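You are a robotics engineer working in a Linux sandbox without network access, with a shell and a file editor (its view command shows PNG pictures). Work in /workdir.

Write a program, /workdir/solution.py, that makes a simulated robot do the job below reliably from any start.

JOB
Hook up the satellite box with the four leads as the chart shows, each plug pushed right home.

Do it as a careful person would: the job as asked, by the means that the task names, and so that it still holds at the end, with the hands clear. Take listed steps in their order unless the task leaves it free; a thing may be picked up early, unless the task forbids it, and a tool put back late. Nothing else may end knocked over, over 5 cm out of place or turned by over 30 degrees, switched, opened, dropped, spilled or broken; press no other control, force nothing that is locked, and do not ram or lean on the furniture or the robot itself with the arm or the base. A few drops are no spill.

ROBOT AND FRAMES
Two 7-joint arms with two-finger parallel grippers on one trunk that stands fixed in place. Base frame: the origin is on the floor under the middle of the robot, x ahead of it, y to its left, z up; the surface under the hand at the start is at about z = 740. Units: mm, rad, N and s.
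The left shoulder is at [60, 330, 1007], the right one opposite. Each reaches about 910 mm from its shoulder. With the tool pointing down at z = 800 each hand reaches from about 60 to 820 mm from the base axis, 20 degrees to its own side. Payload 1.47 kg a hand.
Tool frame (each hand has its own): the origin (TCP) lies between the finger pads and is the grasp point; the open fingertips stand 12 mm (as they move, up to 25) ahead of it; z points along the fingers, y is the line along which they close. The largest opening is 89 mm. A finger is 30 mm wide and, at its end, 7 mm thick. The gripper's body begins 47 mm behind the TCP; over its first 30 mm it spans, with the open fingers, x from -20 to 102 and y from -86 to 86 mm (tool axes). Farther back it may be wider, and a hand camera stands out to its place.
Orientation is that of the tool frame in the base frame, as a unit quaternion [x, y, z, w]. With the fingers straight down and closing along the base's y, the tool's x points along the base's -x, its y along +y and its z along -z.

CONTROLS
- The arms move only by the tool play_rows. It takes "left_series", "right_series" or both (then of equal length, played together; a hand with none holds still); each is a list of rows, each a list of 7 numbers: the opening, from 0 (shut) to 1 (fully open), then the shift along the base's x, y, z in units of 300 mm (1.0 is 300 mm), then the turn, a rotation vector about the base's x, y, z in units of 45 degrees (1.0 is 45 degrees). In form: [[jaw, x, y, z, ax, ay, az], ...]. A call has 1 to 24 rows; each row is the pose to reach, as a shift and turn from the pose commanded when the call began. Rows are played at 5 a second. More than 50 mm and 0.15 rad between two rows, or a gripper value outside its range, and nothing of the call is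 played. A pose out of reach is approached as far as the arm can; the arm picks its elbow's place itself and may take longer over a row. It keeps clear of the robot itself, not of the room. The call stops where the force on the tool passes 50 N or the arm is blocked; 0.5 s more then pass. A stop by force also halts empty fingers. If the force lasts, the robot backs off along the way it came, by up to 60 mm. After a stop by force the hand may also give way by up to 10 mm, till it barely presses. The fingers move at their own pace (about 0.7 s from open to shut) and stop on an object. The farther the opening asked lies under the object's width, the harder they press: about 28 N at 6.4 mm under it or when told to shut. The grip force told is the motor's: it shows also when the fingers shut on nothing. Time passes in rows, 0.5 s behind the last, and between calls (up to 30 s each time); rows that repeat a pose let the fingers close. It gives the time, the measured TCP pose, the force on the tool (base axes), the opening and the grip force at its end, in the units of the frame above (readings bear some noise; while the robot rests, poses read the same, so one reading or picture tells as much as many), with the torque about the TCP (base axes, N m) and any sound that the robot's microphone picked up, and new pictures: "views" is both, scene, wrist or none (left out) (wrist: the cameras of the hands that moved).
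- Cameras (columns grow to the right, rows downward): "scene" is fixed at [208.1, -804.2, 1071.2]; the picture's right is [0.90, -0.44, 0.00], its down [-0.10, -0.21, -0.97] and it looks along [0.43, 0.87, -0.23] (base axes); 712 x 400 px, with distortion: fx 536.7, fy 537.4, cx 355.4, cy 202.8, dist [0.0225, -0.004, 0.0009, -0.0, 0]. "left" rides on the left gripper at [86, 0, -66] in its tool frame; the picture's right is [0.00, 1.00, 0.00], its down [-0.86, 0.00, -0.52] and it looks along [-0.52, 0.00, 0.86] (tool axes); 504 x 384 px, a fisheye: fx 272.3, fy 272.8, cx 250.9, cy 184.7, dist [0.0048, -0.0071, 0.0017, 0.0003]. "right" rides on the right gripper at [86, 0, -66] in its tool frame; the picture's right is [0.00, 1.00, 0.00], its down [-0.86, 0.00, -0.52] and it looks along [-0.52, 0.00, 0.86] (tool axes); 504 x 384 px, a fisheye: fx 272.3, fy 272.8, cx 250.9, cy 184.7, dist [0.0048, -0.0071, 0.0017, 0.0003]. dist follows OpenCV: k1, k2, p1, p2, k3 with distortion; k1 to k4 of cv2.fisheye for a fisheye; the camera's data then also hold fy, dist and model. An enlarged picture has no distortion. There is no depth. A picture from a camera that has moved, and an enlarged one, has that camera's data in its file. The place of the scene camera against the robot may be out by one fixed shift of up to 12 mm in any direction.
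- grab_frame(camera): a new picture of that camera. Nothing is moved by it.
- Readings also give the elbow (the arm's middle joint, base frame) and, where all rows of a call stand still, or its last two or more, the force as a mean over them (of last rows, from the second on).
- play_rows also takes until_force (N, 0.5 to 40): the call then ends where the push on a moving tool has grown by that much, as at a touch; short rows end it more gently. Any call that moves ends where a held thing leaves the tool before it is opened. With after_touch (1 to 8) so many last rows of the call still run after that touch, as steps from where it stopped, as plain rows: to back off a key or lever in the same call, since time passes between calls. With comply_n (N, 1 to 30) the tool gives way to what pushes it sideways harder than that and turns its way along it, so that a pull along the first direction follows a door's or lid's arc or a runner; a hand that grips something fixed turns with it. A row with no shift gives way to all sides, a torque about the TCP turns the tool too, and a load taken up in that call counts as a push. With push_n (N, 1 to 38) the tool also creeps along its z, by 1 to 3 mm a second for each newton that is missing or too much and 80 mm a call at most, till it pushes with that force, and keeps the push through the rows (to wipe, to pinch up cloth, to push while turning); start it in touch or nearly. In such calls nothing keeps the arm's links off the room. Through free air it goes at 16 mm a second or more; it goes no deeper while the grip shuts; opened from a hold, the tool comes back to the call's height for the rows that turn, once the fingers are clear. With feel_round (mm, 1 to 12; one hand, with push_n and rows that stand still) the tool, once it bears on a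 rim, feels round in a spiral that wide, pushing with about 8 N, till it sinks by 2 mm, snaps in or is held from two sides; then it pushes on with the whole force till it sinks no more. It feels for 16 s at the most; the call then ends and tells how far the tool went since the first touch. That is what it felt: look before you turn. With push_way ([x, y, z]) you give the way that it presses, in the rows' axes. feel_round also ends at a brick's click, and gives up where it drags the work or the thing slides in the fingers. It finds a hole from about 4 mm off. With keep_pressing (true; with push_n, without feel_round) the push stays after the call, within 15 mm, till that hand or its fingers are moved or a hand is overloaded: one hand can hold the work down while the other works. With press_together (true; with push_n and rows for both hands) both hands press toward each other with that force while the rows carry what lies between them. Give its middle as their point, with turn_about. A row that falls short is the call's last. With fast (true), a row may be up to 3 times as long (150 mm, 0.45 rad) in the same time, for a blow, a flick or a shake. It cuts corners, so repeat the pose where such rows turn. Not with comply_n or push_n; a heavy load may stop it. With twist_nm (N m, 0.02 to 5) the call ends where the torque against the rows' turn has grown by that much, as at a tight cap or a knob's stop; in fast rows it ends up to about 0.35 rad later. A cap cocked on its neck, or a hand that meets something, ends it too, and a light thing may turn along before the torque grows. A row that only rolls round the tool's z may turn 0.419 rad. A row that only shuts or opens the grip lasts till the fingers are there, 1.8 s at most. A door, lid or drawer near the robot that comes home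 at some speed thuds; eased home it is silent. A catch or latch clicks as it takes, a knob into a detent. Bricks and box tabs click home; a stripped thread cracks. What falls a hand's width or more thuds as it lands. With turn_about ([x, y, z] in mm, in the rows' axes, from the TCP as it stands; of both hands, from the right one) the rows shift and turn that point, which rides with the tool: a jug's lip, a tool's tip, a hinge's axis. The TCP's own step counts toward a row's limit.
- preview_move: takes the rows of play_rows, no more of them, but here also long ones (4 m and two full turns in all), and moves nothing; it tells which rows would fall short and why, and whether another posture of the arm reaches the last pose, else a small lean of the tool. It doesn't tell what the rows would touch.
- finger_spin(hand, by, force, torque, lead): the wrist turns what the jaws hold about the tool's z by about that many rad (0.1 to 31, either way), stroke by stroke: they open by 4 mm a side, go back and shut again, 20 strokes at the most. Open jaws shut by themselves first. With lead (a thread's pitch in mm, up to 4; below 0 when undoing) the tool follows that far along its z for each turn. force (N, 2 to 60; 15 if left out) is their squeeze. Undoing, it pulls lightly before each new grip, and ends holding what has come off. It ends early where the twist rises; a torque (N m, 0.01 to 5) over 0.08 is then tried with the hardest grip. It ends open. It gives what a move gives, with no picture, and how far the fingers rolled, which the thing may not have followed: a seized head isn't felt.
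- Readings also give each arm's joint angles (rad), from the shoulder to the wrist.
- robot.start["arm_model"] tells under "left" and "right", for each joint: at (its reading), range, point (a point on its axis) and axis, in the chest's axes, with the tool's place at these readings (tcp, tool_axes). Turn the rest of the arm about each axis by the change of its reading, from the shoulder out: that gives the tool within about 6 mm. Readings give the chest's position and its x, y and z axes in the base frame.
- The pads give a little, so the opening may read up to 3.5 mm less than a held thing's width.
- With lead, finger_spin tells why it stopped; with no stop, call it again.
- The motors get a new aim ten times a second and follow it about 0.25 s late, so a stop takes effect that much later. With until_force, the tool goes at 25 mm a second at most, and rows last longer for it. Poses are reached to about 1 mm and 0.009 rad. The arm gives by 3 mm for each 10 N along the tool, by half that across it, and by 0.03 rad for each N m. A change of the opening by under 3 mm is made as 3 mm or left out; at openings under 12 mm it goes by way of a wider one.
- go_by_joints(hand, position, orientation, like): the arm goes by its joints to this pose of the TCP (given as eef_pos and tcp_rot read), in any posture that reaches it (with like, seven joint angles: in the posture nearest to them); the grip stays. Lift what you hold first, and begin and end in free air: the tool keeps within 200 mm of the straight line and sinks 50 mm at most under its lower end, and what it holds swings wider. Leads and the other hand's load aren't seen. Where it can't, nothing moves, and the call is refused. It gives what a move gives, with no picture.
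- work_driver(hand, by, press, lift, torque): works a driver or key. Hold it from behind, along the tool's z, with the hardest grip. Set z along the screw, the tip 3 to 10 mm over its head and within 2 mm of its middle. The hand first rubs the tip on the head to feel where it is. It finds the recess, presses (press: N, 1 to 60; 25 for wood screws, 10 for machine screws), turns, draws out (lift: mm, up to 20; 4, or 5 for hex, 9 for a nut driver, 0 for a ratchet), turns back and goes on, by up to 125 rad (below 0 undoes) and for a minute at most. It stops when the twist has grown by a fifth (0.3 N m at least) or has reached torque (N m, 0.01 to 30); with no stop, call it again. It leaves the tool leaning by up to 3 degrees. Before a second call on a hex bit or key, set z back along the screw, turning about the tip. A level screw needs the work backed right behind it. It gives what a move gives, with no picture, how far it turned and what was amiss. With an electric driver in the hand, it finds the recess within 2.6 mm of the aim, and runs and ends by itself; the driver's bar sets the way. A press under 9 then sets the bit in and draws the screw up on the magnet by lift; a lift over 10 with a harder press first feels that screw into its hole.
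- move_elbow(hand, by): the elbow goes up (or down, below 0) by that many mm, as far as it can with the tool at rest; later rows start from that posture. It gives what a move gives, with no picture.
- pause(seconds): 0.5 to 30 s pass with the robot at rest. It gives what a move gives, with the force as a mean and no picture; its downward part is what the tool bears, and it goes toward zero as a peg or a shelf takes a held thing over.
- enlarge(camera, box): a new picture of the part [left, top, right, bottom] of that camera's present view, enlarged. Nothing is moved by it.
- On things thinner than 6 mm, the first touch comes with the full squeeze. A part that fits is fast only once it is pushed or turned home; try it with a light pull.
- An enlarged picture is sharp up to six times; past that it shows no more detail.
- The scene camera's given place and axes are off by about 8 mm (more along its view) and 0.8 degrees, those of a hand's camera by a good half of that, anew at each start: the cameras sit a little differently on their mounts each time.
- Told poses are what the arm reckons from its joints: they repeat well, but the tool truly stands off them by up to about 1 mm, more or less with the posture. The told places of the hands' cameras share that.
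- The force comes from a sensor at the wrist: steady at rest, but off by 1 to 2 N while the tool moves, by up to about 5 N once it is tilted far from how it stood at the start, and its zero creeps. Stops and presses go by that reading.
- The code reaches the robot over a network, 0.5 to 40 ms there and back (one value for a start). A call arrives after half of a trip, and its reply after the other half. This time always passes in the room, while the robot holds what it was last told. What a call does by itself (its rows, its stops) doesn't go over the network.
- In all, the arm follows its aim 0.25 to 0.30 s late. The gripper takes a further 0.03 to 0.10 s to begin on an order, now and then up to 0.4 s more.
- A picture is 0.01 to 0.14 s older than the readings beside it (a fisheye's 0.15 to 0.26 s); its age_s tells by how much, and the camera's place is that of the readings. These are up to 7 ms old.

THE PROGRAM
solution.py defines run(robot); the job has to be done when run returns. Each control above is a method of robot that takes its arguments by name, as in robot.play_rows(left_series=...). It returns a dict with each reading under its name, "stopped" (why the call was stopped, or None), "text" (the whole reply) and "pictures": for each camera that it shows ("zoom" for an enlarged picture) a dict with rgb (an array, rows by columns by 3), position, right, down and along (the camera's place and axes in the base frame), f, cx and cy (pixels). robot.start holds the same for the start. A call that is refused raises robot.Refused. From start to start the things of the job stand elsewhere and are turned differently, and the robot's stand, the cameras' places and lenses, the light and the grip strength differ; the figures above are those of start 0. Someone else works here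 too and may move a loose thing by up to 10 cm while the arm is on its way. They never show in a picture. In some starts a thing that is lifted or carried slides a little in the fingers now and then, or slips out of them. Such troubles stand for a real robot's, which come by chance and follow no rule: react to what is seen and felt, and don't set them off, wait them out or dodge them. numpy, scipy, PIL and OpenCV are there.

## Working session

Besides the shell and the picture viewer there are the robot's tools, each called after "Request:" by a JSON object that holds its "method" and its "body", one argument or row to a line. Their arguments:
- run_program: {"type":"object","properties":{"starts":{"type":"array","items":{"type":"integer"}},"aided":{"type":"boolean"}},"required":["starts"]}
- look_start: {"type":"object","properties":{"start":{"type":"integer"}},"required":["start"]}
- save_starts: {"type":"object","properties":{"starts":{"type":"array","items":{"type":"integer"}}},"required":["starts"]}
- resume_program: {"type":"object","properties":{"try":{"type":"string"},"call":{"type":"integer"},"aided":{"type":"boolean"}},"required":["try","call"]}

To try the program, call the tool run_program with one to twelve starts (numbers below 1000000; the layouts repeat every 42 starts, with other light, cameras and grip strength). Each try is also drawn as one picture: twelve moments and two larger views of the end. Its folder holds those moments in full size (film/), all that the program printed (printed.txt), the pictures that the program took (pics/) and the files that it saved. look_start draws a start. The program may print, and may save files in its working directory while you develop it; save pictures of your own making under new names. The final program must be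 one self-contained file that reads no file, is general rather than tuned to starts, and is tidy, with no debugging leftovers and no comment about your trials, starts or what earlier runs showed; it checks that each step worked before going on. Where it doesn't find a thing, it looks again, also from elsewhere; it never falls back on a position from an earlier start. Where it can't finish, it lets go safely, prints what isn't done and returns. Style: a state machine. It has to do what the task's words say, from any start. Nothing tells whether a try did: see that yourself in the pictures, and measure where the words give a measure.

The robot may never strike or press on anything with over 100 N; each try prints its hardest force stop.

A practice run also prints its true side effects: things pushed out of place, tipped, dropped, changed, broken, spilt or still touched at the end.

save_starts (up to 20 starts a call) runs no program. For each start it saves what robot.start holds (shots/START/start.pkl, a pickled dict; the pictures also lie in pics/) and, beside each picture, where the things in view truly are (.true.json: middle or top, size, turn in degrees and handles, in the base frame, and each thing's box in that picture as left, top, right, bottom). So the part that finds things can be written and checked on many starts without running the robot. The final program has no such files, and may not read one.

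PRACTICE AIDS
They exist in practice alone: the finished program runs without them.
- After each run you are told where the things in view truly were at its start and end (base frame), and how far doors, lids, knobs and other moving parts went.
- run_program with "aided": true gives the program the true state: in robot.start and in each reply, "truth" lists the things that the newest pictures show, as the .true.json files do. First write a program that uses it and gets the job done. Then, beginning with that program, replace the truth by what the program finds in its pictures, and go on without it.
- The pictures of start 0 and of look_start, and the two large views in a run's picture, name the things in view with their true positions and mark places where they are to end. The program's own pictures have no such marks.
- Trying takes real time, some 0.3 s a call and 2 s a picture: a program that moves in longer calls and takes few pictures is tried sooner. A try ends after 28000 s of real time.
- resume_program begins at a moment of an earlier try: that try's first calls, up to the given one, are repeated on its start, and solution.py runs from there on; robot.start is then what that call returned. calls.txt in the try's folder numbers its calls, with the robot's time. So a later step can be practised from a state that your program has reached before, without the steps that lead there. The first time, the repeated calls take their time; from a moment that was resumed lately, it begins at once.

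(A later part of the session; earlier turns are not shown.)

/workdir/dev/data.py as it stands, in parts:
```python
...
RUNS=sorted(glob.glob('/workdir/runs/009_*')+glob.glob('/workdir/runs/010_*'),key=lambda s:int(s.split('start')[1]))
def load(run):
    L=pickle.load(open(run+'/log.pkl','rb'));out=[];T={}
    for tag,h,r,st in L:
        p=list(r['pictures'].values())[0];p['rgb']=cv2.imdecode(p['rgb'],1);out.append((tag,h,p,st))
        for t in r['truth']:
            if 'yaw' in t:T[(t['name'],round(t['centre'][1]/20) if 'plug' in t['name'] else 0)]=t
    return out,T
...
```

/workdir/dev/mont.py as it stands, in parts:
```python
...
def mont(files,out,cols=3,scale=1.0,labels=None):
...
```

```bash
cd /workdir && cat parts/10_head.py parts/20_view.py
```

```text
"""Hook up the satellite box with its four leads, as the chart shows.

A state machine (class Job) finds the devices and the plugs with the hand
cameras, then takes one plug after the other, lines it up with its socket by
eye and pushes it home by feel.  Lengths are in mm, forces in N, angles in rad.
"""
from dataclasses import dataclass

import cv2
import numpy as np
from scipy import ndimage
from scipy.optimize import least_squares, minimize
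from scipy.spatial.transform import Rotation

DEG = np.pi / 180
UP = np.array([0.0, 0.0, 1.0])
SIDE = {"left": 1.0, "right": -1.0}


# ---------------------------------------------------------------- the things

@dataclass(frozen=True)
class Socket:
    offset: float        # to the left of the middle of the device's face
    hole: tuple          # (diameter,) or (width, height)
    label: tuple         # width and height of the lettering over it


@dataclass(frozen=True)
class Device:
    size: tuple          # width, depth and height of the case
    shades: tuple        # of the face, the socket plates and the lettering
    sockets: dict


@dataclass(frozen=True)
class Lead:
    ends: tuple          # the two sockets that the chart joins, the left one first
    hand: str
    width: float         # of a plug's body
    height: float
    nose: float          # length of the metal part
    nose_size: tuple     # its width and height


DEVICES = {
    "box": Device((300, 150, 64), (0.5, 0.75, 0.1), {
        "DISH IN": Socket(122, (10.2,), (38, 7.5)),
        "NETWORK": Socket(74, (13.2, 9.2), (38, 5.3)),
        "POWER": Socket(26, (6.7,), (38, 7.0)),
        "USB": Socket(-22, (13.2, 5.7), (27, 9.0)),
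        "AUDIO": Socket(-70, (4.7,), (38, 8.7)),
        "VIDEO": Socket(-120, (15.2, 5.7), (38, 9.0))}),
    "television": Device((138, 163, 64), (0.15, 0.75, 0.75), {
        "VIDEO": Socket(30, (15.2, 5.7), (38, 9.0)),
        "PHONES": Socket(-30, (4.7,), (38, 6.7))}),
    "outlet": Device((108, 60, 64), (0.7, 0.72, 0.1), {
        "POWER": Socket(27, (6.7,), (38, 7.0)),
        "DISH": Socket(-27, (10.2,), (30, 9.0))}),
    "speaker": Device((110, 140, 80), (0.25, 0.7, 0.7), {
        "INPUT": Socket(0, (4.7,), (38, 9.3))}),
}

CHART = {
    "red": Lead((("outlet", "POWER"), ("box", "POWER")), "left", 13, 13, 9.5, (5.5, 5.5)),
    "white": Lead((("outlet", "DISH"), ("box", "DISH IN")), "left", 15, 15, 9, (9, 9)),
    "yellow": Lead((("box", "VIDEO"), ("television", "VIDEO")), "right", 21, 12, 9, (14, 4.5)),
    "green": Lead((("box", "AUDIO"), ("speaker", "INPUT")), "right", 12, 12, 14, (3.5, 3.5)),
}

TABLE_Z = 740.0
SOCKET_HEIGHT = 36.0
PLATE = (28.0, 19.0)
BODY = 30.0              # length of a plug's body; the plug's frame lies in its middle
ROUNDING = 2.0           # of the body's edges
BOOT = (10.0, 4.2, 2.8)  # the cone behind the body: length, root radius, end radius
CORD = 2.0               # radius

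FINGER_REACH = 25.0      # of the nearly shut fingers past the TCP
FINGER_HALF = 15.0
FINGER_THICK = 7.0
LEAN = 20 * DEG          # the fingers point this far forward while they hold a plug


# ------------------------------------------------------------------ geometry

def unit(v):
    return v / np.maximum(np.linalg.norm(v, axis=-1, keepdims=True), 1e-9)


def wrap(angle):
    return (angle + np.pi) % (2 * np.pi) - np.pi


def ahead(yaw):
    return np.array([np.cos(yaw), np.sin(yaw), 0.0])


def leftward(yaw):
    return np.array([-np.sin(yaw), np.cos(yaw), 0.0])


def turn(vector):
    return cv2.Rodrigues(np.asarray(vector, float))[0]


def turn_between(start, end):
    return Rotation.from_matrix(end @ start.T).as_rotvec()


def heading(yaw, pitch=0.0, roll=0.0):
    """Axes (forward, left, up) of a thing; a pitch above zero raises its nose."""
    return turn([0, 0, yaw]) @ turn([0, -pitch, 0]) @ turn([roll, 0, 0])


def hand_axes(yaw, lean, roll=0.0):
    """Tool axes with the fingers down, leaning forward, and the camera behind them."""
    return heading(yaw, 0.0, roll) @ heading(0.0, lean) @ np.diag([-1.0, 1.0, -1.0])


@dataclass
class Pose:
    place: np.ndarray
    axes: np.ndarray

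    def __call__(self, points):
        return np.asarray(points, float) @ self.axes.T + self.place

    def __matmul__(self, other):
        return Pose(self(other.place), self.axes @ other.axes)

    def inverse(self):
        return Pose(-self.place @ self.axes, self.axes.T)

    def local(self, points):
        return (np.asarray(points, float) - self.place) @ self.axes

    def shifted(self, by):
        return Pose(self.place + by, self.axes)

    def nudged(self, by):
        """Shifted by by[:3] and turned by by[3:6], both in its own axes."""
        return Pose(self(by[:3]), self.axes @ turn(by[3:6]))

    @property
    def yaw(self):
        return np.arctan2(self.axes[1, 0], self.axes[0, 0])

    @property
    def pitch(self):
        return np.arcsin(np.clip(self.axes[2, 0], -1, 1))


def box_corners(low, high):
    return np.array([[x, y, z] for x in (low[0], high[0]) for y in (low[1], high[1])
                     for z in (low[2], high[2])], float)


def solids(name):
    """The boxes (low and high corner) that a device fills, in the frame of its face."""
    width, depth, height = DEVICES[name].size
    boxes = [((0, -width / 2, -SOCKET_HEIGHT), (depth, width / 2, height - SOCKET_HEIGHT))]
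    if name == "television":
        boxes.append(((118, -85, height - SOCKET_HEIGHT), (depth, 85, 190 - SOCKET_HEIGHT)))
    if name == "outlet":
        boxes.append(((15, -76, -SOCKET_HEIGHT), (45, 76, 5 - SOCKET_HEIGHT)))
    return boxes


# ------------------------------------------------------------------ pictures

def sample(image, pixels):
    """The image's values at an array of (column, row) places, black outside it."""
    flat = np.clip(pixels, -1e4, 1e4).astype(np.float32).reshape(-1, 2)
    padded = np.zeros((-(-len(flat) // 1024) * 1024, 2), np.float32)
    padded[:len(flat)] = flat
    values = cv2.remap(image, padded.reshape(-1, 1024, 2), None, cv2.INTER_LINEAR)
    return values.reshape(-1, *image.shape[2:])[:len(flat)].reshape(pixels.shape[:-1] + image.shape[2:])


class View:
    """A picture with its camera.  fix corrects the camera's place, axes and focal length."""

    def __init__(self, picture, fix):
        self.rgb = np.asarray(picture["rgb"], np.float32)
        self.grey = self.rgb.mean(axis=2)
        axes = np.array([picture["right"], picture["down"], picture["along"]], float).T
        self.told = Pose(np.array(picture["position"], float), Rotation.from_matrix(axes).as_matrix())
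        self.focal = np.array([picture["f"], picture.get("fy", picture["f"])])
        self.centre = np.array([picture["cx"], picture["cy"]])
        self.fisheye = picture["dist"] if picture.get("model") == "fisheye" else None
        self.fix = fix

    @property
    def eye(self):
        return self.told(self.fix[:3])

    def project(self, points, fix=None):
        fix = self.fix if fix is None else fix
        v = self.told.nudged(fix).local(points)
        if self.fisheye is None:
            flat = v[..., :2] / np.maximum(v[..., 2:], 1.0)
        else:
            radius = np.maximum(np.hypot(v[..., 0], v[..., 1]), 1e-9)
            angle = np.arctan2(radius, v[..., 2])
            angle = angle * np.polyval([*self.fisheye[::-1], 1.0], angle ** 2)
            flat = v[..., :2] * (angle / radius)[..., None]
        return flat * self.focal * (1 + fix[6]) + self.centre

    def shows(self, pixels, margin=2):
        rows, columns = self.grey.shape
        inside = ((pixels > margin) & (pixels < [columns - 1 - margin, rows - 1 - margin])).all(axis=-1)
        if self.fisheye is not None:
            inside &= np.linalg.norm(pixels - self.centre, axis=-1) < 1.03 * self.focal[0]
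        return inside

    def scale(self, point):
        """Pixels for each mm at that point."""
        return self.focal[0] / np.linalg.norm(point - self.eye)


@dataclass
class Edges:
    """Edge points of a model (in its frame) and where a picture shows them."""
    view: View
    points: np.ndarray
    outward: np.ndarray
    kinds: np.ndarray
    seen: np.ndarray
    normals: np.ndarray

    def misses(self, pose, swell=0.0, fix=None):
        """How far the model's edges lie outside those seen, in pixels."""
        pixels = self.view.project(pose(self.points + self.outward * np.reshape(swell, (-1, 1))), fix)
        return ((pixels - self.seen) * self.normals).sum(axis=1)


def edge_frames(view, pose, model):
    """Places, directions and outward normals in the picture of a model's edge points."""
    points, along, outward, _ = model
    pixels = view.project(pose(points))
    tangents = unit(view.project(pose(points + 0.1 * along)) - pixels)
    normals = tangents[:, ::-1] * [1, -1]
    normals *= np.sign(((view.project(pose(points + 0.1 * outward)) - pixels) * normals).sum(axis=1))[:, None]
    return pixels, tangents, normals


def find_edges(view, pose, model, reach, strength):
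    """Search across each edge of the model, reach pixels either way, for the clearest step.

    strength rates a step from the colours just inside and just outside it; 1 is barely enough.
    """
    pixels, tangents, normals = edge_frames(view, pose, model)
    steps = np.arange(-np.ceil(reach) - 3, np.ceil(reach) + 3.1, 0.5)
    grid = (pixels[:, None, None] + normals[:, None, None] * steps[None, :, None, None]
            + tangents[:, None, None] * np.arange(-2.0, 3.0)[None, None, :, None])
    profile = ndimage.gaussian_filter1d(sample(view.rgb, grid).mean(axis=2), 1.5, axis=1)
    rating = strength(profile[:, :-6], profile[:, 6:])
    steps = steps[3:-3]
    peaks = (rating[:, 1:-1] >= rating[:, :-2]) & (rating[:, 1:-1] > rating[:, 2:])
    weighted = peaks * rating[:, 1:-1] * np.exp(-0.5 * (steps[1:-1] / reach) ** 2)
    best = weighted.argmax(axis=1) + 1
    before, top, after = (rating[np.arange(len(best)), best + k] for k in (-1, 0, 1))
    shift = steps[best] + 0.25 * (after - before) / np.maximum(2 * top - before - after, 1e-6)
    good = (weighted.max(axis=1) > 0) & (top > 1) & view.shows(pixels, reach + 4)
    return Edges(view, model[0][good], model[2][good], model[3][good],
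                 (pixels + normals * shift[:, None])[good], normals[good])


def soften(errors):
    """Errors (in sigmas) reshaped so that least squares cares little for outliers."""
    return np.sign(errors) * np.sqrt(2 * np.log1p(0.5 * errors ** 2))


def line_edge(start, end, outward, kind, spacing):
    start, end = np.asarray(start, float), np.asarray(end, float)
    count = max(2, int(np.linalg.norm(end - start) / spacing))
    return [(start + (end - start) * (k + 0.5) / count, unit(end - start), outward, kind) for k in range(count)]


def as_model(rows):
    """Rows of (point, direction, outward, kind) as four arrays."""
    return tuple(np.array(column) for column in zip(*rows))
```

```bash
cd /workdir && cat parts/30_devices.py
```

```text
# ------------------------------------------------------- seeing the devices
# A device's pose is that of its face: the origin in the middle of the row of
# sockets, x into the device, y to the left.

HOLE_EDGE, PLATE_EDGE = 0, 1
FACE_ROWS = (24.0, -24.0)


def face_pose(x, y, yaw, rise=0.0):
    return Pose(np.array([x, y, TABLE_Z + SOCKET_HEIGHT + rise]), heading(yaw))


def detail(image):
    return image - cv2.blur(image, (17, 17))


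def draw_face(name, pitch):
    """What a device's face looks like from the front, at pitch mm for each pixel."""
    device, fine = DEVICES[name], 8
    face, plate, ink = device.shades
    columns, rows = int((device.size[0] - 6) / pitch), int((FACE_ROWS[0] - FACE_ROWS[1]) / pitch)
    y, z = np.meshgrid(((columns * fine - 1) / 2 - np.arange(columns * fine)) * pitch / fine,
                       FACE_ROWS[0] - (np.arange(rows * fine) + 0.5) * pitch / fine)
    image = np.full(y.shape, face, np.float32)
    for label, socket in device.sockets.items():
        across = socket.offset - y
        image[(abs(across) < PLATE[0] / 2) & (abs(z) < PLATE[1] / 2)] = plate
        if len(socket.hole) == 1:
            image[np.hypot(across, z) < socket.hole[0] / 2] = 0.05
        else:
            image[(abs(across) < socket.hole[0] / 2) & (abs(z) < socket.hole[1] / 2)] = 0.05
        text = cv2.putText(np.zeros((80, 400), np.uint8), label, (10, 60), cv2.FONT_HERSHEY_SIMPLEX, 2, 1, 8)
        left, top, width, height = cv2.boundingRect(text)
        cover = sample(text.astype(np.float32), np.stack(
            [left + (across / socket.label[0] + 0.5) * width,
             top + ((16.5 - z) / socket.label[1] + 0.5) * height], axis=-1))
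        image += cover * (ink - image)
    return cv2.GaussianBlur(cv2.resize(image, (columns, rows), interpolation=cv2.INTER_AREA), (0, 0), 0.8)


class FaceFinder:
    """Finds the devices' faces in a wide picture by trying upright planes against their drawings."""
    PITCH = 2.0

    def __init__(self, view):
        self.camera = view.told.nudged(view.fix)
        self.lens = np.array([[250.0, 0, 400], [0, 250.0, 260], [0, 0, 1]])
        column, row = np.meshgrid(np.arange(800.0), np.arange(520.0))
        rays = np.stack([column, row, np.ones_like(row)], axis=-1) @ np.linalg.inv(self.lens).T
        self.rgb = cv2.GaussianBlur(sample(view.rgb, view.project(self.camera(100 * rays))), (0, 0), 0.7)
        self.grey = self.rgb.mean(axis=2)

    def front(self, image, face, columns, rows):
        """The picture laid on the plane of that face."""
        corner = self.camera.local(face([0, (columns - 1) * self.PITCH / 2, FACE_ROWS[0] - self.PITCH / 2]))
        steps = -self.PITCH * self.camera.axes.T @ face.axes[:, 1:]
        return cv2.warpPerspective(image, self.lens @ np.column_stack([steps, corner]), (columns, rows),
                                   flags=cv2.INTER_LINEAR | cv2.WARP_INVERSE_MAP)

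    def likeness(self, drawing, face):
        patch = detail(self.front(self.grey, face, *drawing.shape[::-1]))
        return float(cv2.matchTemplate(patch, drawing, cv2.TM_CCOEFF_NORMED)[0, 0]) if patch.std() > 2 else 0.0

    def is_brown(self, face):
        """Is the face much redder than the light things on it?"""
        colours = self.front(self.rgb, face, 50, 24).reshape(-1, 3) + 5
        light = colours[np.argsort(colours.sum(axis=1))[-60:]].mean(axis=0)
        red, _, blue = np.median(colours, axis=0) / light
        return red > 1.4 * blue

    def find(self, name, others):
        """The best place for that device clear of the others, and how well it matches (up to 1)."""
        drawing = detail(draw_face(name, self.PITCH))
        rows, columns = drawing.shape
        guesses = []
        for yaw in np.arange(-44, 45, 4 if name == "box" else 8) * DEG:
            for distance in np.geomspace(120, 620, 130):
                plane = face_pose(*(self.camera.place + distance * ahead(yaw))[:2], yaw)
                strip = detail(self.front(self.grey, plane, 560, rows))
                scores = cv2.matchTemplate(strip, drawing, cv2.TM_CCOEFF_NORMED)[0]
                scores[scores > 0.99] = 0
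                for k in np.flatnonzero((scores == ndimage.maximum_filter1d(scores, 31)) & (scores > 0.3)):
                    guesses.append((scores[k], *plane([0, ((560 - columns) / 2 - k) * self.PITCH, 0])[:2], yaw, 0))
        best, tried = (None, 0.0), []
        for _, *guess in sorted(guesses, reverse=True):
            face = face_pose(*guess)
            if (any(np.linalg.norm(face.place - place) < 12 for place in tried)
                    or any(overlap(name, face, *other) for other in others.items() if other[0] != name)
                    or self.is_brown(face) != (name == "speaker")):
                continue
            tried.append(face.place)
            fit = minimize(lambda p: (p[3] / 70) ** 2 - self.likeness(drawing, face_pose(*p)), guess,
                           method="Nelder-Mead", options={
                "initial_simplex": guess + np.vstack([np.zeros(4), np.diag([2, 2, 0.04, 2])]), "maxfev": 250})
            if -fit.fun > best[1]:
                best = (face_pose(*fit.x), -fit.fun)
            if len(tried) == 8:
                break
        return best


def overlap(name, face, other_name, other_face):
    """Would a device at that place stand in the other one, or right before or behind it?"""
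    return abs(face.place[1] - other_face.place[1]) < (DEVICES[name].size[0] + DEVICES[other_name].size[0]) / 2 - 30


def socket_model(name, labels, plates=True):
    """The edges of these sockets' holes and, where they stand out from the face, of their plates."""
    device, rows = DEVICES[name], []

    def rectangle(middle, width, height, kind, spacing):
        for sign in (1, -1):
            y, z = np.array([0, 1.0, 0]), sign * UP
            rows.extend(line_edge(middle + z * height / 2 - y * (width / 2 - 1),
                                  middle + z * height / 2 + y * (width / 2 - 1), z, kind, spacing))
            rows.extend(line_edge(middle + sign * y * width / 2 - z * (height / 2 - 1),
                                  middle + sign * y * width / 2 + z * (height / 2 - 1), sign * y, kind, spacing * 0.6))

    for label in labels:
        socket = device.sockets[label]
        middle = np.array([0.0, socket.offset, 0.0])
        if len(socket.hole) == 2:
            rectangle(middle, *socket.hole, HOLE_EDGE, 1.2)
        else:
            for angle in np.arange(24) * np.pi / 12:
                out = np.array([0, np.cos(angle), np.sin(angle)])
                rows.append((middle + out * socket.hole[0] / 2, np.cross([1, 0, 0], out), out, HOLE_EDGE))
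        if plates and device.shades[1] - device.shades[0] > 0.1:
            rectangle(middle, *PLATE, PLATE_EDGE, 2.5)
    points, along, outward, kinds = as_model(rows)
    return points, along, np.where(kinds[:, None] == PLATE_EDGE, -outward, outward), kinds


def dark_to_light(inner, outer):
    return (outer - inner).mean(axis=-1) / 5


def fit_face(view, face, model, slack, reaches=(2.5, 1.2, 0.6)):
    """Fit a face to one picture.  slack: how far it may shift and turn.  Gives pose, edges and share found."""
    state, scale = np.zeros(8), view.scale(face.place)
    slack = np.r_[slack, 0.3, 0.3]
    for reach in reaches:
        edges = find_edges(view, face.nudged(state * slack), model, max(reach * scale, 2), dark_to_light)

        def misses(x):
            return edges.misses(face.nudged(x * slack), (x * slack)[6 + edges.kinds])

        sigma = max(0.4, 0.15 * reach * scale)
        state = least_squares(lambda x: np.r_[soften(misses(x) / sigma), x], state, method="lm").x
    share = (abs(misses(state)) < max(1.0, 0.2 * scale)).sum() / len(model[0])
    return face.nudged(state * slack), edges, share


def centre_face(view, name, face, labels, reach=14):
    """The face shifted so that these sockets lie on their images, keeping its height."""
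    drawing = draw_face(name, 1.0)
    rows, columns = drawing.shape
    y = (columns - 1) / 2 - np.arange(-reach, columns + reach)
    z = FACE_ROWS[0] - 0.5 - np.arange(-reach, rows + reach)
    grid = np.stack(np.broadcast_arrays(0.0, y[None], z[:, None]), axis=-1)
    front = sample(cv2.GaussianBlur(view.grey, (0, 0), 0.7 * view.scale(face.place)), view.project(face(grid)))
    scores = 0
    for label in labels:
        left = int(columns / 2 - DEVICES[name].sockets[label].offset - 21)
        scores += cv2.matchTemplate(front[:, left:left + 42 + 2 * reach], drawing[:, left:left + 42],
                                    cv2.TM_CCOEFF_NORMED) / len(labels)
    _, score, _, (column, row) = cv2.minMaxLoc(scores)
    middle = np.mean([DEVICES[name].sockets[label].offset for label in labels])
    ray = face([0, middle + reach - column, reach - row]) - view.eye
    found = view.eye + ray * (face.place[2] - view.eye[2]) / ray[2]
    return face.shifted(found - face([0, middle, 0])), score


def measure_face(view, name, face, taken=(), rise=0.7):
    """A device's pose from a close picture of its free sockets, with the edges; None if it isn't there."""
    labels = [label for label, socket in DEVICES[name].sockets.items() if (name, label) not in taken
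              and view.shows(view.project(face([[0, socket.offset + k, 0] for k in (-20, 20)])), 8).all()]
    if not labels:
        return None
    face, score = centre_face(view, name, face, labels)
    face, edges, share = fit_face(view, face, socket_model(name, labels), [4 + rise, 5, rise, 0.003, 0.003, 0.1])
    return (face, edges) if score > 0.5 and share > 0.5 else None


def calibrate(sightings):
    """The correction for a hand's camera from (face, edges) of one device seen from several places."""
    face = sightings[-1][0]
    slack = np.r_[4, 4, 8, 0.006, 0.006, 0.006, 0.004,           # the camera
                  10, 10, 1.0, 0.002, 0.002, 0.05, 0.3, 0.3,     # the face and its edges
                  np.tile([0.25, 0.25, 0.25, 0.0005, 0.0005, 0.0005], len(sightings))]   # the arm, each time
    level = Pose(np.r_[face.place[:2], TABLE_Z + SOCKET_HEIGHT], heading(face.yaw))

    def errors(x):
        p = x * slack
        pose = level.nudged(p[7:13])
        return np.concatenate([0.5 * soften(edges.misses(pose.nudged(p[15 + 6 * k:21 + 6 * k]),
                                                         p[13 + edges.kinds], p[:7]) / sigma)
                               for k, (_, edges) in enumerate(sightings)] + [x])

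    state = np.zeros(len(slack))
    for sigma in (3.0, 0.4):
        state = least_squares(errors, state, method="lm").x
    return (state * slack)[:7], level.nudged((state * slack)[7:13])
```

```bash
cd /workdir && cat solution.py; cat dev/data.py dev/t_dev.py dev/build.sh dev/mont.py dev/ed.py dev/truth.py
```

```text
import numpy as np, pickle, cv2, time
from scipy.spatial.transform import Rotation as Rot
DOWN=Rot.from_quat([0,1,0,0])
def ori(yaw=0,tilt=0):
    return Rot.from_euler('z',yaw,degrees=True)*Rot.from_euler('y',-tilt,degrees=True)*DOWN
class B:
    def __init__(s,robot):
        s.r=robot; s.last=robot.start; s.jaw={h:robot.start[h+'_grip_width']/89 for h in ('left','right')}; s.log=[]
    def pose(s,h): return np.array(s.last[h+'_eef_pos']),Rot.from_quat(s.last[h+'_tcp_rot'])
    def move(s,h,p=None,R=None,jaw=None,step=40,hold=1,**kw):
        p0,R0=s.pose(h)
        p=p0 if p is None else np.array(p,float); R=R0 if R is None else R
        if jaw is not None: s.jaw[h]=jaw/89
        rv=(R*R0.inv()).as_rotvec(); d=p-p0
        n=int(max(1,np.ceil(np.linalg.norm(d)/step),np.ceil(np.linalg.norm(rv)/0.12)))
        rows=[[min(1,s.jaw[h]),*(d*k/n/300),*(rv*k/n/(np.pi/4))] for k in list(range(1,n+1))+[n]*hold]
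        r=s.r.play_rows(**{h+'_series':[[float(v) for v in x] for x in rows]},**kw)
        s.last={**s.last,**r}
        if getattr(s,'verbose',1): print(h,'->',np.round(p,1),'got',r[h+'_eef_pos'],'F',r[h+'_force'],'w',r[h+'_grip_width'],r['stopped'])
        return r
    def pic(s,h,tag,box=None):
        r=s.r.grab_frame(camera=h) if box is None else s.r.enlarge(camera=h,box=[int(v) for v in box])
        s.log.append((tag,h,r,{k:v for k,v in s.last.items() if k!='pictures'}))
        return r
    def save(s): pickle.dump(s.log,open('log.pkl','wb'))
CAMP=np.array([86.,0,-66]); A=np.radians(31.15)
CAMR=np.array([[0,1,0],[-np.cos(A),0,-np.sin(A)],[-np.sin(A),0,np.cos(A)]]).T
def fish(b,h,P):
    p,R=b.pose(h); v=CAMR.T@(R.inv().apply(np.array(P,float)-p)-CAMP)
    r=np.hypot(v[0],v[1]); t=np.arctan2(r,v[2]); return np.array([250.9,184.7])+272.5*t*v[:2]/max(r,1e-9)
def zoom(b,h,P,half,tag):
    u=fish(b,h,P); r=b.pic(h,tag,[u[0]-half,u[1]-half,u[0]+half,u[1]+half]); z=r['pictures']['zoom']

def aim(P,yaw,tilt,dist):
    R=ori(yaw,tilt); c=np.array(P)-dist*R.apply(CAMR[:,2]); return c-R.apply(CAMP),R
def run(robot):
    b=B(robot); b.verbose=0
    T={}
    def note(r):
        for t in r['truth']:
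            if 'yaw' in t: T[(t['name'],round(t['centre'][1]/50) if 'plug' in t['name'] else 0)]=t
    note(robot.start)
    plugs=[t for t in T.values() if 'plug' in t['name']]
    order=('left','right') if robot.start['left_eef_pos'][1]<200 else ('right','left')
    for h in order:
        s=1 if h=='left' else -1
        b.move(h,[400,240*s,916],ori(0,30),hold=2)
    for h in order: note(b.pic(h,'dev'))
    box=T[('satellite box',0)]; a=np.radians(box['yaw']+90); d=np.array([np.cos(a),np.sin(a),0]); l=np.array([-d[1],d[0],0])
    F=np.array(box['centre'])-75*d; F[2]=775
    for h,s in (('left',1),('right',-1)):
        R=ori(0,-8); b.move(h,np.array([F[0]-270,F[1]+s*215,1070])-R.apply(CAMP),R,hold=2)
    for h in order: b.pic(h,'leads')
    for h,s in (('left',1),('right',-1)):
        o='right' if h=='left' else 'left'
        b.move(o,[350,-s*420,1020],ori(0,0))
        for yaw,tilt,dist in ((0,35,300),(-25,25,200),(0,0,190),(25,25,200),(0,25,170)):
            P=F+l*s*75
            b.move(h,*aim(P,yaw*s,tilt,dist),hold=3); zoom(b,h,P,125,'cal')
        for t in plugs:
            c=t['name'].split()[0]
            if (c in ('red','white'))!=(h=='left'):continue
            P=np.array(t['centre']); yaw=t['yaw']+90; yaw=s*max(s*yaw,-20)
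            R=ori(0,-10); b.move(h,P+[-30,0,195]-R.apply(CAMP),R,jaw=88,hold=2); zoom(b,h,P,80,('top',c,tuple(P)))
            a=np.radians(yaw); d=np.array([np.cos(a),np.sin(a),0])
            b.move(h,P-d*11+[0,0,85],ori(yaw,20),jaw=30,hold=3); zoom(b,h,P,55,('obl',c,tuple(P)))
            b.move(h,P-d*11+[0,0,125],ori(yaw,20))
    for l in b.log:
        for p in l[2]['pictures'].values(): p['rgb']=cv2.imencode('.png',p['rgb'])[1]
    b.save()
import glob,pickle,cv2,numpy as np,os,sys
sys.path.insert(0,'/workdir/dev')
os.system('sh /workdir/dev/build.sh /workdir/dev/sol.py')
from sol import *
from mont import mont
np.set_printoptions(precision=2,suppress=True,linewidth=170)
RUNS=sorted(glob.glob('/workdir/runs/009_*')+glob.glob('/workdir/runs/010_*'),key=lambda s:int(s.split('start')[1]))
def load(run):
    L=pickle.load(open(run+'/log.pkl','rb'));out=[];T={}
    for tag,h,r,st in L:
        p=list(r['pictures'].values())[0];p['rgb']=cv2.imdecode(p['rgb'],1);out.append((tag,h,p,st))
        for t in r['truth']:
            if 'yaw' in t:T[(t['name'],round(t['centre'][1]/20) if 'plug' in t['name'] else 0)]=t
    return out,T
def trueface(T,name):
    t=T.get(({'box':'satellite box','television':'portable television'}.get(name,name),0))
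    if t is None:return None
    yaw=(t['yaw']+90)*DEG
    return face_pose(*(np.array(t['centre'])-ahead(yaw)*t['size'][1]/2)[:2],yaw)
from data import *
import time
res={}
for run in RUNS:
    L,T=load(run);t0=time.time()
    F={h:FaceFinder(View(p,np.zeros(7))) for tag,h,p,st in L if tag=='dev'}
    faces={};s=run.split('start')[1]
    for name,h in (('box','left'),('television','right'),('outlet','left'),('speaker','right')):
        f,sc=F[h].find(name,faces);tf=trueface(T,name)
        if f is None: s+=' NO '+name;continue
        sc2=0
        faces[name]=f
        s+=f' {name[:3]} {sc:.2f} '+(f'{(f.place-tf.place)[:2].round()} {(f.yaw-tf.yaw)/DEG:.0f}' if tf else f'{f.place[:2].round()} {f.yaw/DEG:.0f}')
    print(s,round(time.time()-t0,1));fx={}
    for hand in F:
        fix=np.zeros(7);f=faces['box'];n=[]
        for rise in (6,1):
          S=[measure_face(View(p,fix),'box',f,rise=rise) for tag,h,p,st in L if tag=='cal' and h==hand]
          n.append(sum(x is not None for x in S));S=[x for x in S if x]
          fix,f=calibrate(S)
        tf=trueface(T,'box');fx[hand]=fix
        print('    ',hand[0],n,fix*[1,1,1,57.3,57.3,57.3,100],f.place-tf.place,round((f.yaw-tf.yaw)/DEG,1))
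    res[run]=(faces,fx)
pickle.dump(res,open('/workdir/dev/cal.pkl','wb'))
cd /workdir; cat parts/*.py > ${1:-solution.py}
import sys
from PIL import Image, ImageDraw
def mont(files,out,cols=3,scale=1.0,labels=None):
    ims=[Image.open(f).convert('RGB') if isinstance(f,str) else Image.fromarray(f) for f in files]
    w=int(max(i.width for i in ims)*scale);h=int(max(i.height for i in ims)*scale)
    rows=(len(ims)+cols-1)//cols
    M=Image.new('RGB',(w*cols,h*rows))
    for k,i in enumerate(ims):
        i=i.resize((int(i.width*scale),int(i.height*scale)),Image.LANCZOS)
        lab=labels[k] if labels else (files[k] if isinstance(files[k],str) else str(k))
        ImageDraw.Draw(i).text((3,3),lab[-40:],fill=(255,255,0))
        M.paste(i,((k%cols)*w,(k//cols)*h))
    M.save(out)
if __name__=='__main__':
    mont(sys.argv[4:],sys.argv[1],int(sys.argv[2]),float(sys.argv[3]))
def rep(p,*pairs):
    p='/workdir/'+p;s=open(p).read()
    for a,b in zip(pairs[::2],pairs[1::2]):
        assert s.count(a)==1,(s.count(a),a)
        s=s.replace(a,b)
    open(p,'w').write(s)
def between(p,a,b,new):
    p='/workdir/'+p;s=open(p).read();assert s.count(a)==1,(s.count(a),a);i=s.index(a);j=s.index(b,i) if b else len(s)
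    open(p,'w').write(s[:i]+new+s[j:])
import json,pickle,numpy as np
def truth(i):
    out=[]
    for c in ('scene','left','right'):
        for t in json.load(open(f'/workdir/shots/{i}/pics/000_{c}.true.json'))['things']:
            if not any(o['name']==t['name'] and o.get('centre')==t.get('centre') for o in out): out.append(t)
    return out
def start(i): return pickle.load(open(f'/workdir/shots/{i}/start.pkl','rb'))
if __name__=='__main__':
  for i in list(range(46))+[84,85]:
    T=truth(i); s=start(i)
    line=f'{i:2d} '
    for t in T:
        if 'lead' in t['name']: continue
        n=t['name']
        line+=f"{n[0] if 'plug' in n else n[:3]}({t['centre'][0]:.0f},{t['centre'][1]:.0f},{t['yaw']+90:.0f}{'' if t['tilt'] in (0,90,89) else ',T%d'%t['tilt']}) "
    print(line,'z',min(t['foot_top_z'][0] for t in T if 'foot_top_z' in t))
```

```bash
cd /workdir && cat dev/t1.py dev/ortho0.py dev/kin.py; ls v; ls runs/007_start0 runs/008_start0; cat runs/008_start0/printed.txt | head -60
```

```text
from data import *
from truth import truth,start
im=np.full((900,1100,3),60,np.uint8);col={'red':(255,60,60),'white':(255,255,255),'yellow':(255,255,0),'green':(0,255,0)}
def pt(a,b):return int(400+a*300),int(720-b*300)
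for k in np.arange(-1,2.6,.25):
    cv2.line(im,pt(k,-1),pt(k,3),(90,90,90) if k else (0,0,0));cv2.line(im,pt(-2,k),pt(3,k),(90,90,90) if k else (0,0,0))
res=pickle.load(open('/workdir/dev/cal.pkl','rb'));W=[]
def add(v,P,c,r,search):
    g=np.stack(np.meshgrid(np.arange(-40,41.),np.arange(-40,41.)),-1);G=np.dstack([g,np.full((81,81),5)])+P
    px=v.project(G)
    if not v.shows(px[40,40],15):return
    I=cv2.blur(sample(v.rgb,px),(5,5));t=np.median(I[v.shows(px)],0);L=np.log((I+8)/(t+8));a=L[...,0]-L[...,1];b=L[...,1]-L[...,2]
    s={'red':a,'white':L.mean(2),'yellow':b+L[...,0],'green':b-a}[c].copy();s[np.abs(g).max(2)>search]=-9;i=np.unravel_index(s.argmax(),s.shape)
    cv2.circle(im,pt(a[i],b[i]),3,col[c],r)
    if c=='white' and r<0:W.append(L[i])
for run in RUNS:
    L,T=load(run);faces,fx=res[run]
    for tag,h,p,st in L:
        if tag[0] in('top','obl'):add(View(p,fx[h]),np.array(tag[2]),tag[1],-1 if tag[0]=='top' else 1,0)
for i in range(46):
    s=start(i)
    for h in ('left','right'):
        v=View(s['pictures'][h],np.zeros(7))
        for t in truth(i):
            if 'plug' in t['name']:add(v,np.array(t['centre']),t['name'].split()[0],-1,10)
cv2.imwrite('/workdir/v/a.png',cv2.resize(im[...,::-1],None,fx=.8,fy=.8,interpolation=cv2.INTER_AREA));print(np.percentile(W,[0,5,50,100],axis=0))
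import sys; sys.path.insert(0,'dev')
from truth import *
from mont import mont
import cv2
def proj(z,P):
    v=(P-z['position'])@np.array([z['right'],z['down'],z['along']]).T
    r=np.hypot(v[...,0],v[...,1]);t=np.arctan2(r,v[...,2]);k=z['dist'];t=t*(1+k[0]*t**2+k[1]*t**4+k[2]*t**6+k[3]*t**8)
    return (v[...,:2]*(t/r)[...,None]*[z['f'],z['fy']]+[z['cx'],z['cy']]).astype(np.float32)
ims=[]
for i in range(42):
    s=start(i);c=np.mean([t['centre'] for t in truth(i) if 'plug' in t['name']],0)
    Y,X=np.meshgrid(c[1]+np.arange(480,-480,-2.),c[0]+np.arange(170,-230,-2.))
    P=np.stack([X,Y,X*0+745],-1);o=[]
    for h in ('left','right'):
        m=proj(s['pictures'][h],P);o.append(cv2.remap(s['pictures'][h]['rgb'],m[...,0],m[...,1],cv2.INTER_LINEAR))
    ims.append(np.where((Y>c[1])[...,None],o[0],o[1]))
mont(ims,'v/a.png',4,1)
import sys; sys.path.insert(0,'/workdir/dev')
from truth import *
from base0 import ori,Rot
import cv2
class Kin:
    def __init__(s,m):
        s.q0=np.array(m['at']);s.rng=np.array(m['range']);s.pt=np.array(m['point']);s.ax=np.array(m['axis']);s.ax/=np.linalg.norm(s.ax,axis=1)[:,None];s.tcp=np.array(m['tcp']);s.T=np.array(m['tool_axes']).T
    def fk(s,q):
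        R=np.eye(3);t=np.zeros(3);P=[];A=[]
        for i in range(7):
            P.append(R@s.pt[i]+t);A.append(R@s.ax[i])
            Q=cv2.Rodrigues(s.ax[i]*(q[i]-s.q0[i]))[0]
            t=t+R@(s.pt[i]-Q@s.pt[i]);R=R@Q
        return R@s.tcp+t+[0,0,1007],R@s.T,np.array(P)+[0,0,1007],np.array(A)
    def ik(s,p,R,q):
        q=q.copy()
        for _ in range(60):
            a,B,P,A=s.fk(q);e=np.r_[(p-a)/300,cv2.Rodrigues(R@B.T)[0].ravel()]
            J=np.r_[np.cross(A,a-P).T/300,A.T]
            if np.abs(e).max()<1e-4:break
            d=J.T@np.linalg.solve(J@J.T+1e-4*np.eye(6),e);q+=d*min(1,.3/np.abs(d).max())
        return q,J
if __name__=='__main__':
  np.set_printoptions(precision=2,suppress=True,linewidth=150)
  for h,p in (('right',(550,-400,770)),):
    K=Kin(start(0)['arm_model'][h])
    for yaw in (0,40):
        R=ori(yaw,20).as_matrix();q,J=K.ik(np.array(p),R,K.q0);print(h,yaw)
        out=[]
        for sg in (1,-1):
            qq=q.copy();n0=None;last=None
            for k in range(150):
                qq,J=K.ik(np.array(p),R,qq);n=np.linalg.svd(J)[2][-1]
                n=n*sg*np.sign(n[0]) if n0 is None else n*np.sign(n@n0);n0=n
                e=K.fk(qq)[2][3]
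                if e[2]<950:break
                if last is None or np.linalg.norm(e-last)>50: out.append((e,qq.copy()));last=e
                qq=qq+.1*n
        for e,qq in sorted(out,key=lambda a:a[0][1]):print(e.round(),qq)
a.png
b.png
runs/007_start0:
calls.txt
film
film.png
log.pkl
pics
printed.txt
solution.py

runs/008_start0:
calls.txt
film
film.png
pics
printed.txt
solution.py
{'stopped': None, 'text': 'left hand would fall short: row 1, 2 (row 1: joint 2, 7 at its end (1 is at the shoulder); short by 151.0 mm and 1.571 rad; another posture of the arm reaches the last pose)', 'left hand would fall short': 'row 1, 2 (row 1: joint 2, 7 at its end (1 is at the shoulder); short by 151.0 mm and 1.571 rad; another posture of the arm reaches the last pose)', 'truth': [{'name': 'red lead', 'centre': [531.0, 350.0, 742.0], 'corners': [[663.0, 464.0, 746.0], [533.0, 476.0, 742.0], [475.0, 231.0, 742.0], [587.0, 184.0, 746.0]], 'top_z': 746.0}, {'name': 'red plug', 'centre': [685.0, 458.0, 746.0], 'size': [13.0, 13.0, 50.0], 'yaw': -105.0, 'tilt': 90, 'foot_top_z': [740.0, 753.0]}, {'name': 'red plug', 'centre': [609.0, 178.0, 746.0], 'size': [13.0, 13.0, 50.0], 'yaw': -105.0, 'tilt': 90, 'foot_top_z': [740.0, 753.0]}, {'name': 'white lead', 'centre': [455.0, 260.0, 744.0], 'corners': [[531.0, 326.0, 749.0], [447.0, 324.0, 745.0], [425.0, 199.0, 742.0], [499.0, 170.0, 747.0]], 'top_z': 749.0}, {'name': 'white plug', 'centre': [553.0, 321.0, 748.0], 'size': [15.0, 15.0, 49.0], 'yaw': -101.0, 'tilt': 88, 'foot_top_z': [740.0, 757.0]}, {'name': 'white plug', 'centre': [521.0, 166.0, 747.0], 'size': [15.0, 15.0, 49.0], 'yaw': -101.0, 'tilt': 90, 'foot_top_z': [740.0, 755.0]}, {'name': 'yellow lead', 'centre': [510.0, -28.0, 743.0], 'corners': [[579.0, 45.0, 746.0], [501.0, 37.0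, 742.0], [485.0, -92.0, 742.0], [561.0, -114.0, 746.0]], 'top_z': 746.0}, {'name': 'yellow plug', 'centre': [601.0, 42.0, 746.0], 'size': [21.0, 12.0, 49.0], 'yaw': -95.0, 'tilt': 90, 'foot_top_z': [740.0, 752.0]}, {'name': 'yellow plug', 'centre': [583.0, -116.0, 746.0], 'size': [21.0, 12.0, 49.0], 'yaw': -96.0, 'tilt': 90, 'foot_top_z': [740.0, 752.0]}, {'name': 'green lead', 'centre': [379.0, -105.0, 717.0], 'corners': [[490.0, 58.0, 747.0], [381.0, 55.0, 741.0], [345.0, -262.0, 729.0], [455.0, -286.0, 748.0]], 'top_z': 748.0}, {'name': 'green plug', 'centre': [515.0, 56.0, 748.0], 'size': [12.0, 12.0, 54.0], 'yaw': -94.0, 'tilt': 90, 'foot_top_z': [740.0, 755.0]}, {'name': 'green plug', 'centre': [480.0, -289.0, 748.0], 'size': [12.0, 12.0, 54.0], 'yaw': -97.0, 'tilt': 90, 'foot_top_z': [740.0, 755.0]}, {'name': 'satellite box', 'centre': [746.0, 60.0, 772.0], 'size': [300.0, 150.0, 64.0], 'yaw': -88.0, 'tilt': 0, 'foot_top_z': [740.0, 804.0]}], 'pictures': {}}
{'stopped': None, 'text': 'every row is in reach', 'every row is in reach': '', 'truth': [{'name': 'red lead', 'centre': [531.0, 350.0, 742.0], 'corners': [[663.0, 464.0, 746.0], [533.0, 476.0, 742.0], [475.0, 231.0, 742.0], [587.0, 184.0, 746.0]], 'top_z': 746.0}, {'name': 'red plug', 'centre': [685.0, 458.0, 746.0], 'size': [13.0, 13.0, 50.0], 'yaw': -105.0, 'tilt': 90, 'foot_top_z': [740.0, 753.0]}, {'name': 'red plug', 'centre': [609.0, 178.0, 746.0], 'size': [13.0, 13.0, 50.0], 'yaw': -105.0, 'tilt': 90, 'foot_top_z': [740.0, 753.0]}, {'name': 'white lead', 'centre': [455.0, 260.0, 744.0], 'corners': [[531.0, 326.0, 749.0], [447.0, 324.0, 745.0], [425.0, 199.0, 742.0], [499.0, 170.0, 747.0]], 'top_z': 749.0}, {'name': 'white plug', 'centre': [553.0, 321.0, 748.0], 'size': [15.0, 15.0, 49.0], 'yaw': -101.0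, 'tilt': 88, 'foot_top_z': [740.0, 757.0]}, {'name': 'white plug', 'centre': [521.0, 166.0, 747.0], 'size': [15.0, 15.0, 49.0], 'yaw': -101.0, 'tilt': 90, 'foot_top_z': [740.0, 755.0]}, {'name': 'yellow lead', 'centre': [510.0, -28.0, 743.0], 'corners': [[579.0, 45.0, 746.0], [501.0, 37.0, 742.0], [485.0, -92.0, 742.0], [561.0, -114.0, 746.0]], 'top_z': 746.0}, {'name': 'yellow plug', 'centre': [601.0, 42.0, 746.0], 'size': [21.0, 12.0, 49.0], 'yaw': -95.0, 'tilt': 90, 'foot_top_z': [740.0, 752.0]}, {'name': 'yellow plug', 'centre': [583.0, -116.0, 746.0], 'size': [21.0, 12.0, 49.0], 'yaw': -96.0, 'tilt': 90, 'foot_top_z': [740.0, 752.0]}, {'name': 'green lead', 'centre': [379.0, -105.0, 717.0], 'corners': [[490.0, 58.0, 747.0], [381.0, 55.0, 741.0], [345.0, -262.0, 729.0], [455.0, -286.0, 748.0]], 'top_z': 748.0}, {'name': 'green plug', 'centre': [515.0, 56.0, 748.0], 'size': [12.0, 12.0, 54.0], 'yaw': -94.0, 'tilt': 90, 'foot_top_z': [740.0, 755.0]}, {'name': 'green plug', 'centre': [480.0, -289.0, 748.0], 'size': [12.0, 12.0, 54.0], 'yaw': -97.0, 'tilt': 90, 'foot_top_z': [740.0, 755.0]}, {'name': 'satellite box', 'centre': [746.0, 60.0, 772.0], 'size': [300.0, 150.0, 64.0], 'yaw': -88.0, 'tilt': 0, 'foot_top_z': [740.0, 804.0]}], 'pictures': {}}
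left 20 350 0  -170:X -130:X -90:X -60:ok 0:ok 30:ok 45:ok 60:ok 75:ok 90:ok
left 20 350 200  -170:X -130:X -90:X -60:ok 0:ok 30:ok 45:ok 60:ok 75:ok 90:ok
left 20 350 400  -170:X -130:X -90:X -60:X 0:ok 30:ok 45:ok 60:ok 75:ok 90:ok
left 20 350 540  -170:X -130:X -90:X -60:X 0:ok 30:ok 45:ok 60:ok 75:ok 90:ok
left 20 500 0  -170:X -130:X -90:X -60:ok 0:ok 30:ok 45:ok 60:ok 75:ok 90:ok
left 20 500 200  -170:X -130:X -90:X -60:X 0:ok 30:ok 45:ok 60:ok 75:ok 90:ok
left 20 500 400  -170:X -130:X -90:X -60:X 0:ok 30:ok 45:ok 60:ok 75:ok 90:ok
left 20 500 540  -170:X -130:X -90:X -60:X 0:ok 30:ok 45:ok 60:ok 75:ok 90:ok
left 20 650 0  -170:X -130:X -90:X -60:X 0:ok 30:ok 45:ok 60:ok 75:ok 90:X
left 20 650 200  -170:X -130:X -90:X -60:X 0:ok 30:ok 45:ok 60:ok 75:ok 90:ok
left 20 650 400  -170:X -130:X -90:X -60:X 0:ok 30:ok 45:ok 60:ok 75:ok 90:ok
left 20 650 540  -170:X -130:X -90:X -60:X 0:ok 30:ok 45:ok 60:ok 75:ok 90:ok
left 0 350 0  -170:X -130:X -90:ok -60:ok 0:ok 30:ok 45:ok 60:ok 75:ok 90:ok
left 0 350 200  -170:X -130:X -90:X -60:ok 0:ok 30:ok 45:ok 60:ok 75:ok 90:ok
left 0 350 400  -170:X -130:X -90:X -60:X 0:ok 30:ok 45:ok 60:ok 75:ok 90:ok
left 0 350 540  -170:X -130:X -90:X -60:X 0:ok 30:ok 45:ok 60:ok 75:ok 90:ok
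left 0 500 0  -170:X -130:X -90:X -60:ok 0:ok 30:ok 45:ok 60:ok 75:ok 90:ok
left 0 500 200  -170:X -130:X -90:X -60:ok 0:ok 30:ok 45:ok 60:ok 75:ok 90:ok
left 0 500 400  -170:X -130:X -90:X -60:X 0:ok 30:ok 45:ok 60:ok 75:ok 90:ok
left 0 500 540  -170:X -130:X -90:X -60:X 0:ok 30:ok 45:ok 60:ok 75:ok 90:ok
left 0 650 0  -170:X -130:X -90:X -60:X 0:ok 30:ok 45:ok 60:ok 75:ok 90:ok
left 0 650 200  -170:X -130:X -90:X -60:X 0:ok 30:ok 45:ok 60:ok 75:ok 90:ok
left 0 650 400  -170:X -130:X -90:X -60:X 0:ok 30:ok 45:ok 60:ok 75:ok 90:ok
left 0 650 540  -170:X -130:X -90:X -60:X 0:ok 30:ok 45:ok 60:ok 75:ok 90:ok
right 20 350 130  -170:ok -130:ok -90:ok -60:ok 0:ok 30:ok 45:ok 60:ok 75:ok 90:ok
{'stopped': None, 'text': 'right hand would fall short: row 1, 2 (row 1: joint 7 at its end (1 is at the shoulder); short by 11.0 mm and 0.087 rad; another posture of the arm reaches the last pose)', 'right hand would fall short': 'row 1, 2 (row 1: joint 7 at its end (1 is at the shoulder); short by 11.0 mm and 0.087 rad; another posture of the arm reaches the last pose)', 'truth': [{'name': 'red lead', 'centre': [531.0, 350.0, 742.0], 'corners': [[663.0, 464.0, 746.0], [533.0, 476.0, 742.0], [475.0, 231.0, 742.0], [587.0, 184.0, 746.0]], 'top_z': 746.0}, {'name': 'red plug', 'centre': [685.0, 458.0, 746.0], 'size': [13.0, 13.0, 50.0], 'yaw': -105.0, 'tilt': 90, 'foot_top_z': [740.0, 753.0]}, {'name': 'red plug', 'centre': [609.0, 178.0, 746.0], 'size': [13.0, 13.0, 50.0], 'yaw': -105.0, 'tilt': 90, 'foot_top_z': [740.0, 753.0]}, {'name': 'white lead', 'centre': [455.0, 260.0, 744.0], 'corners': [[531.0, 326.0, 749.0], [447.0, 324.0, 745.0], [425.0, 199.0, 742.0], [499.0, 170.0, 747.0]], 'top_z': 749.0}, {'name': 'white plug', 'centre': [553.0, 321.0, 748.0], 'size': [15.0, 15.0, 49.0],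 'yaw': -101.0, 'tilt': 88, 'foot_top_z': [740.0, 757.0]}, {'name': 'white plug', 'centre': [521.0, 166.0, 747.0], 'size': [15.0, 15.0, 49.0], 'yaw': -101.0, 'tilt': 90, 'foot_top_z': [740.0, 755.0]}, {'name': 'yellow lead', 'centre': [510.0, -28.0, 743.0], 'corners': [[579.0, 45.0, 746.0], [501.0, 37.0, 742.0], [485.0, -92.0, 742.0], [561.0, -114.0, 746.0]], 'top_z': 746.0}, {'name': 'yellow plug', 'centre': [601.0, 42.0, 746.0], 'size': [21.0, 12.0, 49.0], 'yaw': -95.0, 'tilt': 90, 'foot_top_z': [740.0, 752.0]}, {'name': 'yellow plug', 'centre': [583.0, -116.0, 746.0], 'size': [21.0, 12.0, 49.0], 'yaw': -96.0, 'tilt': 90, 'foot_top_z': [740.0, 752.0]}, {'name': 'green lead', 'centre': [379.0, -105.0, 717.0], 'corners': [[490.0, 58.0, 747.0], [381.0, 55.0, 741.0], [345.0, -262.0, 729.0], [455.0, -286.0, 748.0]], 'top_z': 748.0}, {'name': 'green plug', 'centre': [515.0, 56.0, 748.0], 'size': [12.0, 12.0, 54.0], 'yaw': -94.0, 'tilt': 90, 'foot_top_z': [740.0, 755.0]}, {'name': 'green plug', 'centre': [480.0, -289.0, 748.0], 'size': [12.0, 12.0, 54.0], 'yaw': -97.0, 'tilt': 90, 'foot_top_z': [740.0, 755.0]}, {'name': 'portable television', 'centre': [766.0, -200.0, 835.0], 'size': [170.0, 163.0, 190.0], 'yaw': -90.0, 'tilt': 0, 'foot_top_z': [740.0, 930.0]}, {'name': 'satellite box', 'centre': [746.0, 60.0, 772.0], 'size': [300.0, 150.0, 64.0], 'yaw': -88.0, 'tilt': 0, 'foot_top_z': [740.0, 804.0]}, {'name': 'speaker', 'centre': [826.0, -368.0, 780.0], 'size': [110.0, 140.0, 80.0], 'yaw': -83.0, 'tilt': 0, 'foot_top_z': [740.0, 820.0]}], 'pictures': {}}
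right 20 350 -50  -170:ok -130:ok -90:ok -60:ok 0:ok 30:ok 45:ok 60:ok 75:ok 90:X
right 20 350 -250  -170:ok -130:ok -90:ok -60:ok 0:ok 30:ok 45:ok 60:X 75:X 90:X
right 20 350 -450  -170:ok -130:ok -90:ok -60:ok 0:ok 30:X 45:X 60:X 75:X 90:X
right 20 500 130  -170:ok -130:X -90:ok -60:ok 0:ok 30:ok 45:ok 60:ok 75:ok 90:X
right 20 500 -50  -170:ok -130:ok -90:ok -60:ok 0:ok 30:ok 45:ok 60:ok 75:X 90:X
right 20 500 -250  -170:ok -130:ok -90:ok -60:ok 0:ok 30:ok 45:ok 60:X 75:X 90:X
right 20 500 -450  -170:ok -130:ok -90:ok -60:ok 0:ok 30:X 45:X 60:X 75:X 90:X
right 20 650 130  -170:X -130:X -90:X -60:X 0:ok 30:ok 45:ok 60:X 75:X 90:X
right 20 650 -50  -170:X -130:X -90:ok -60:ok 0:ok 30:ok 45:ok 60:X 75:X 90:X
right 20 650 -250  -170:ok -130:ok -90:ok -60:ok 0:ok 30:ok 45:X 60:X 75:X 90:X
right 20 650 -450  -170:ok -130:ok -90:ok -60:ok 0:ok 30:X 45:X 60:X 75:X 90:X
right 0 350 130  -170:ok -130:ok -90:ok -60:ok 0:ok 30:ok 45:ok 60:ok 75:ok 90:X
right 0 350 -50  -170:ok -130:ok -90:ok -60:ok 0:ok 30:ok 45:ok 60:ok 75:ok 90:ok
right 0 350 -250  -170:ok -130:ok -90:ok -60:ok 0:ok 30:ok 45:ok 60:ok 75:X 90:X
right 0 350 -450  -170:ok -130:ok -90:ok -60:ok 0:ok 30:X 45:X 60:X 75:X 90:X
right 0 500 130  -170:ok -130:ok -90:ok -60:ok 0:ok 30:ok 45:ok 60:ok 75:ok 90:X
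right 0 500 -50  -170:ok -130:ok -90:ok -60:ok 0:ok 30:ok 45:ok 60:ok 75:X 90:X
right 0 500 -250  -170:ok -130:ok -90:ok -60:ok 0:ok 30:ok 45:ok 60:X 75:X 90:X
right 0 500 -450  -170:ok -130:ok -90:ok -60:ok 0:ok 30:ok 45:X 60:X 75:X 90:X
right 0 650 130  -170:X -130:X -90:X -60:X 0:X 30:X 45:X 60:X 75:X 90:X
right 0 650 -50  -170:ok -130:ok -90:ok -60:ok 0:ok 30:ok 45:ok 60:X 75:X 90:X
right 0 650 -250  -170:ok -130:ok -90:ok -60:ok 0:ok 30:ok 45:X 60:X 75:X 90:X
right 0 650 -450  -170:ok -130:ok -90:ok -60:ok 0:ok 30:X 45:X 60:X 75:X 90:X
```

View /workdir/start0/pics/000_scene.png

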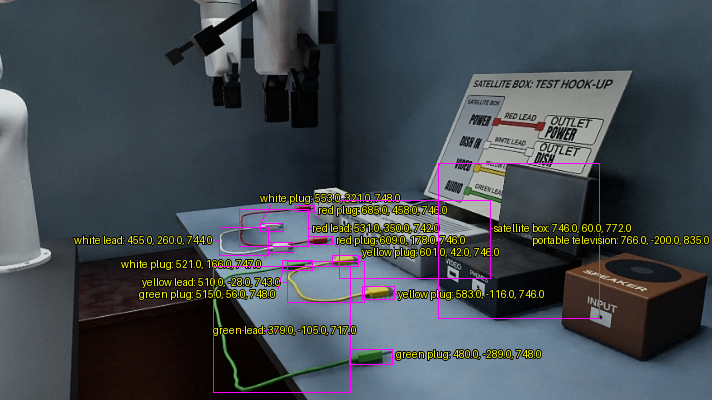

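```bash
cd /workdir && cat > dev/t1.py <<'E'
from data import *
res=pickle.load(open('/workdir/dev/cal.pkl','rb'));ims=[];lab=[]
for run in RUNS[:6]:
    L,T=load(run);faces,fx=res[run]
    for tag,h,p,st in L:
        if tag=='leads': ims.append(p['rgb'][::-1,::-1].copy());lab.append(run[-8:]+h)
mont(ims,'/workdir/v/a.png',4,0.9,lab)
E
cd dev && python3 t1.py
```

```text
(no output)
```

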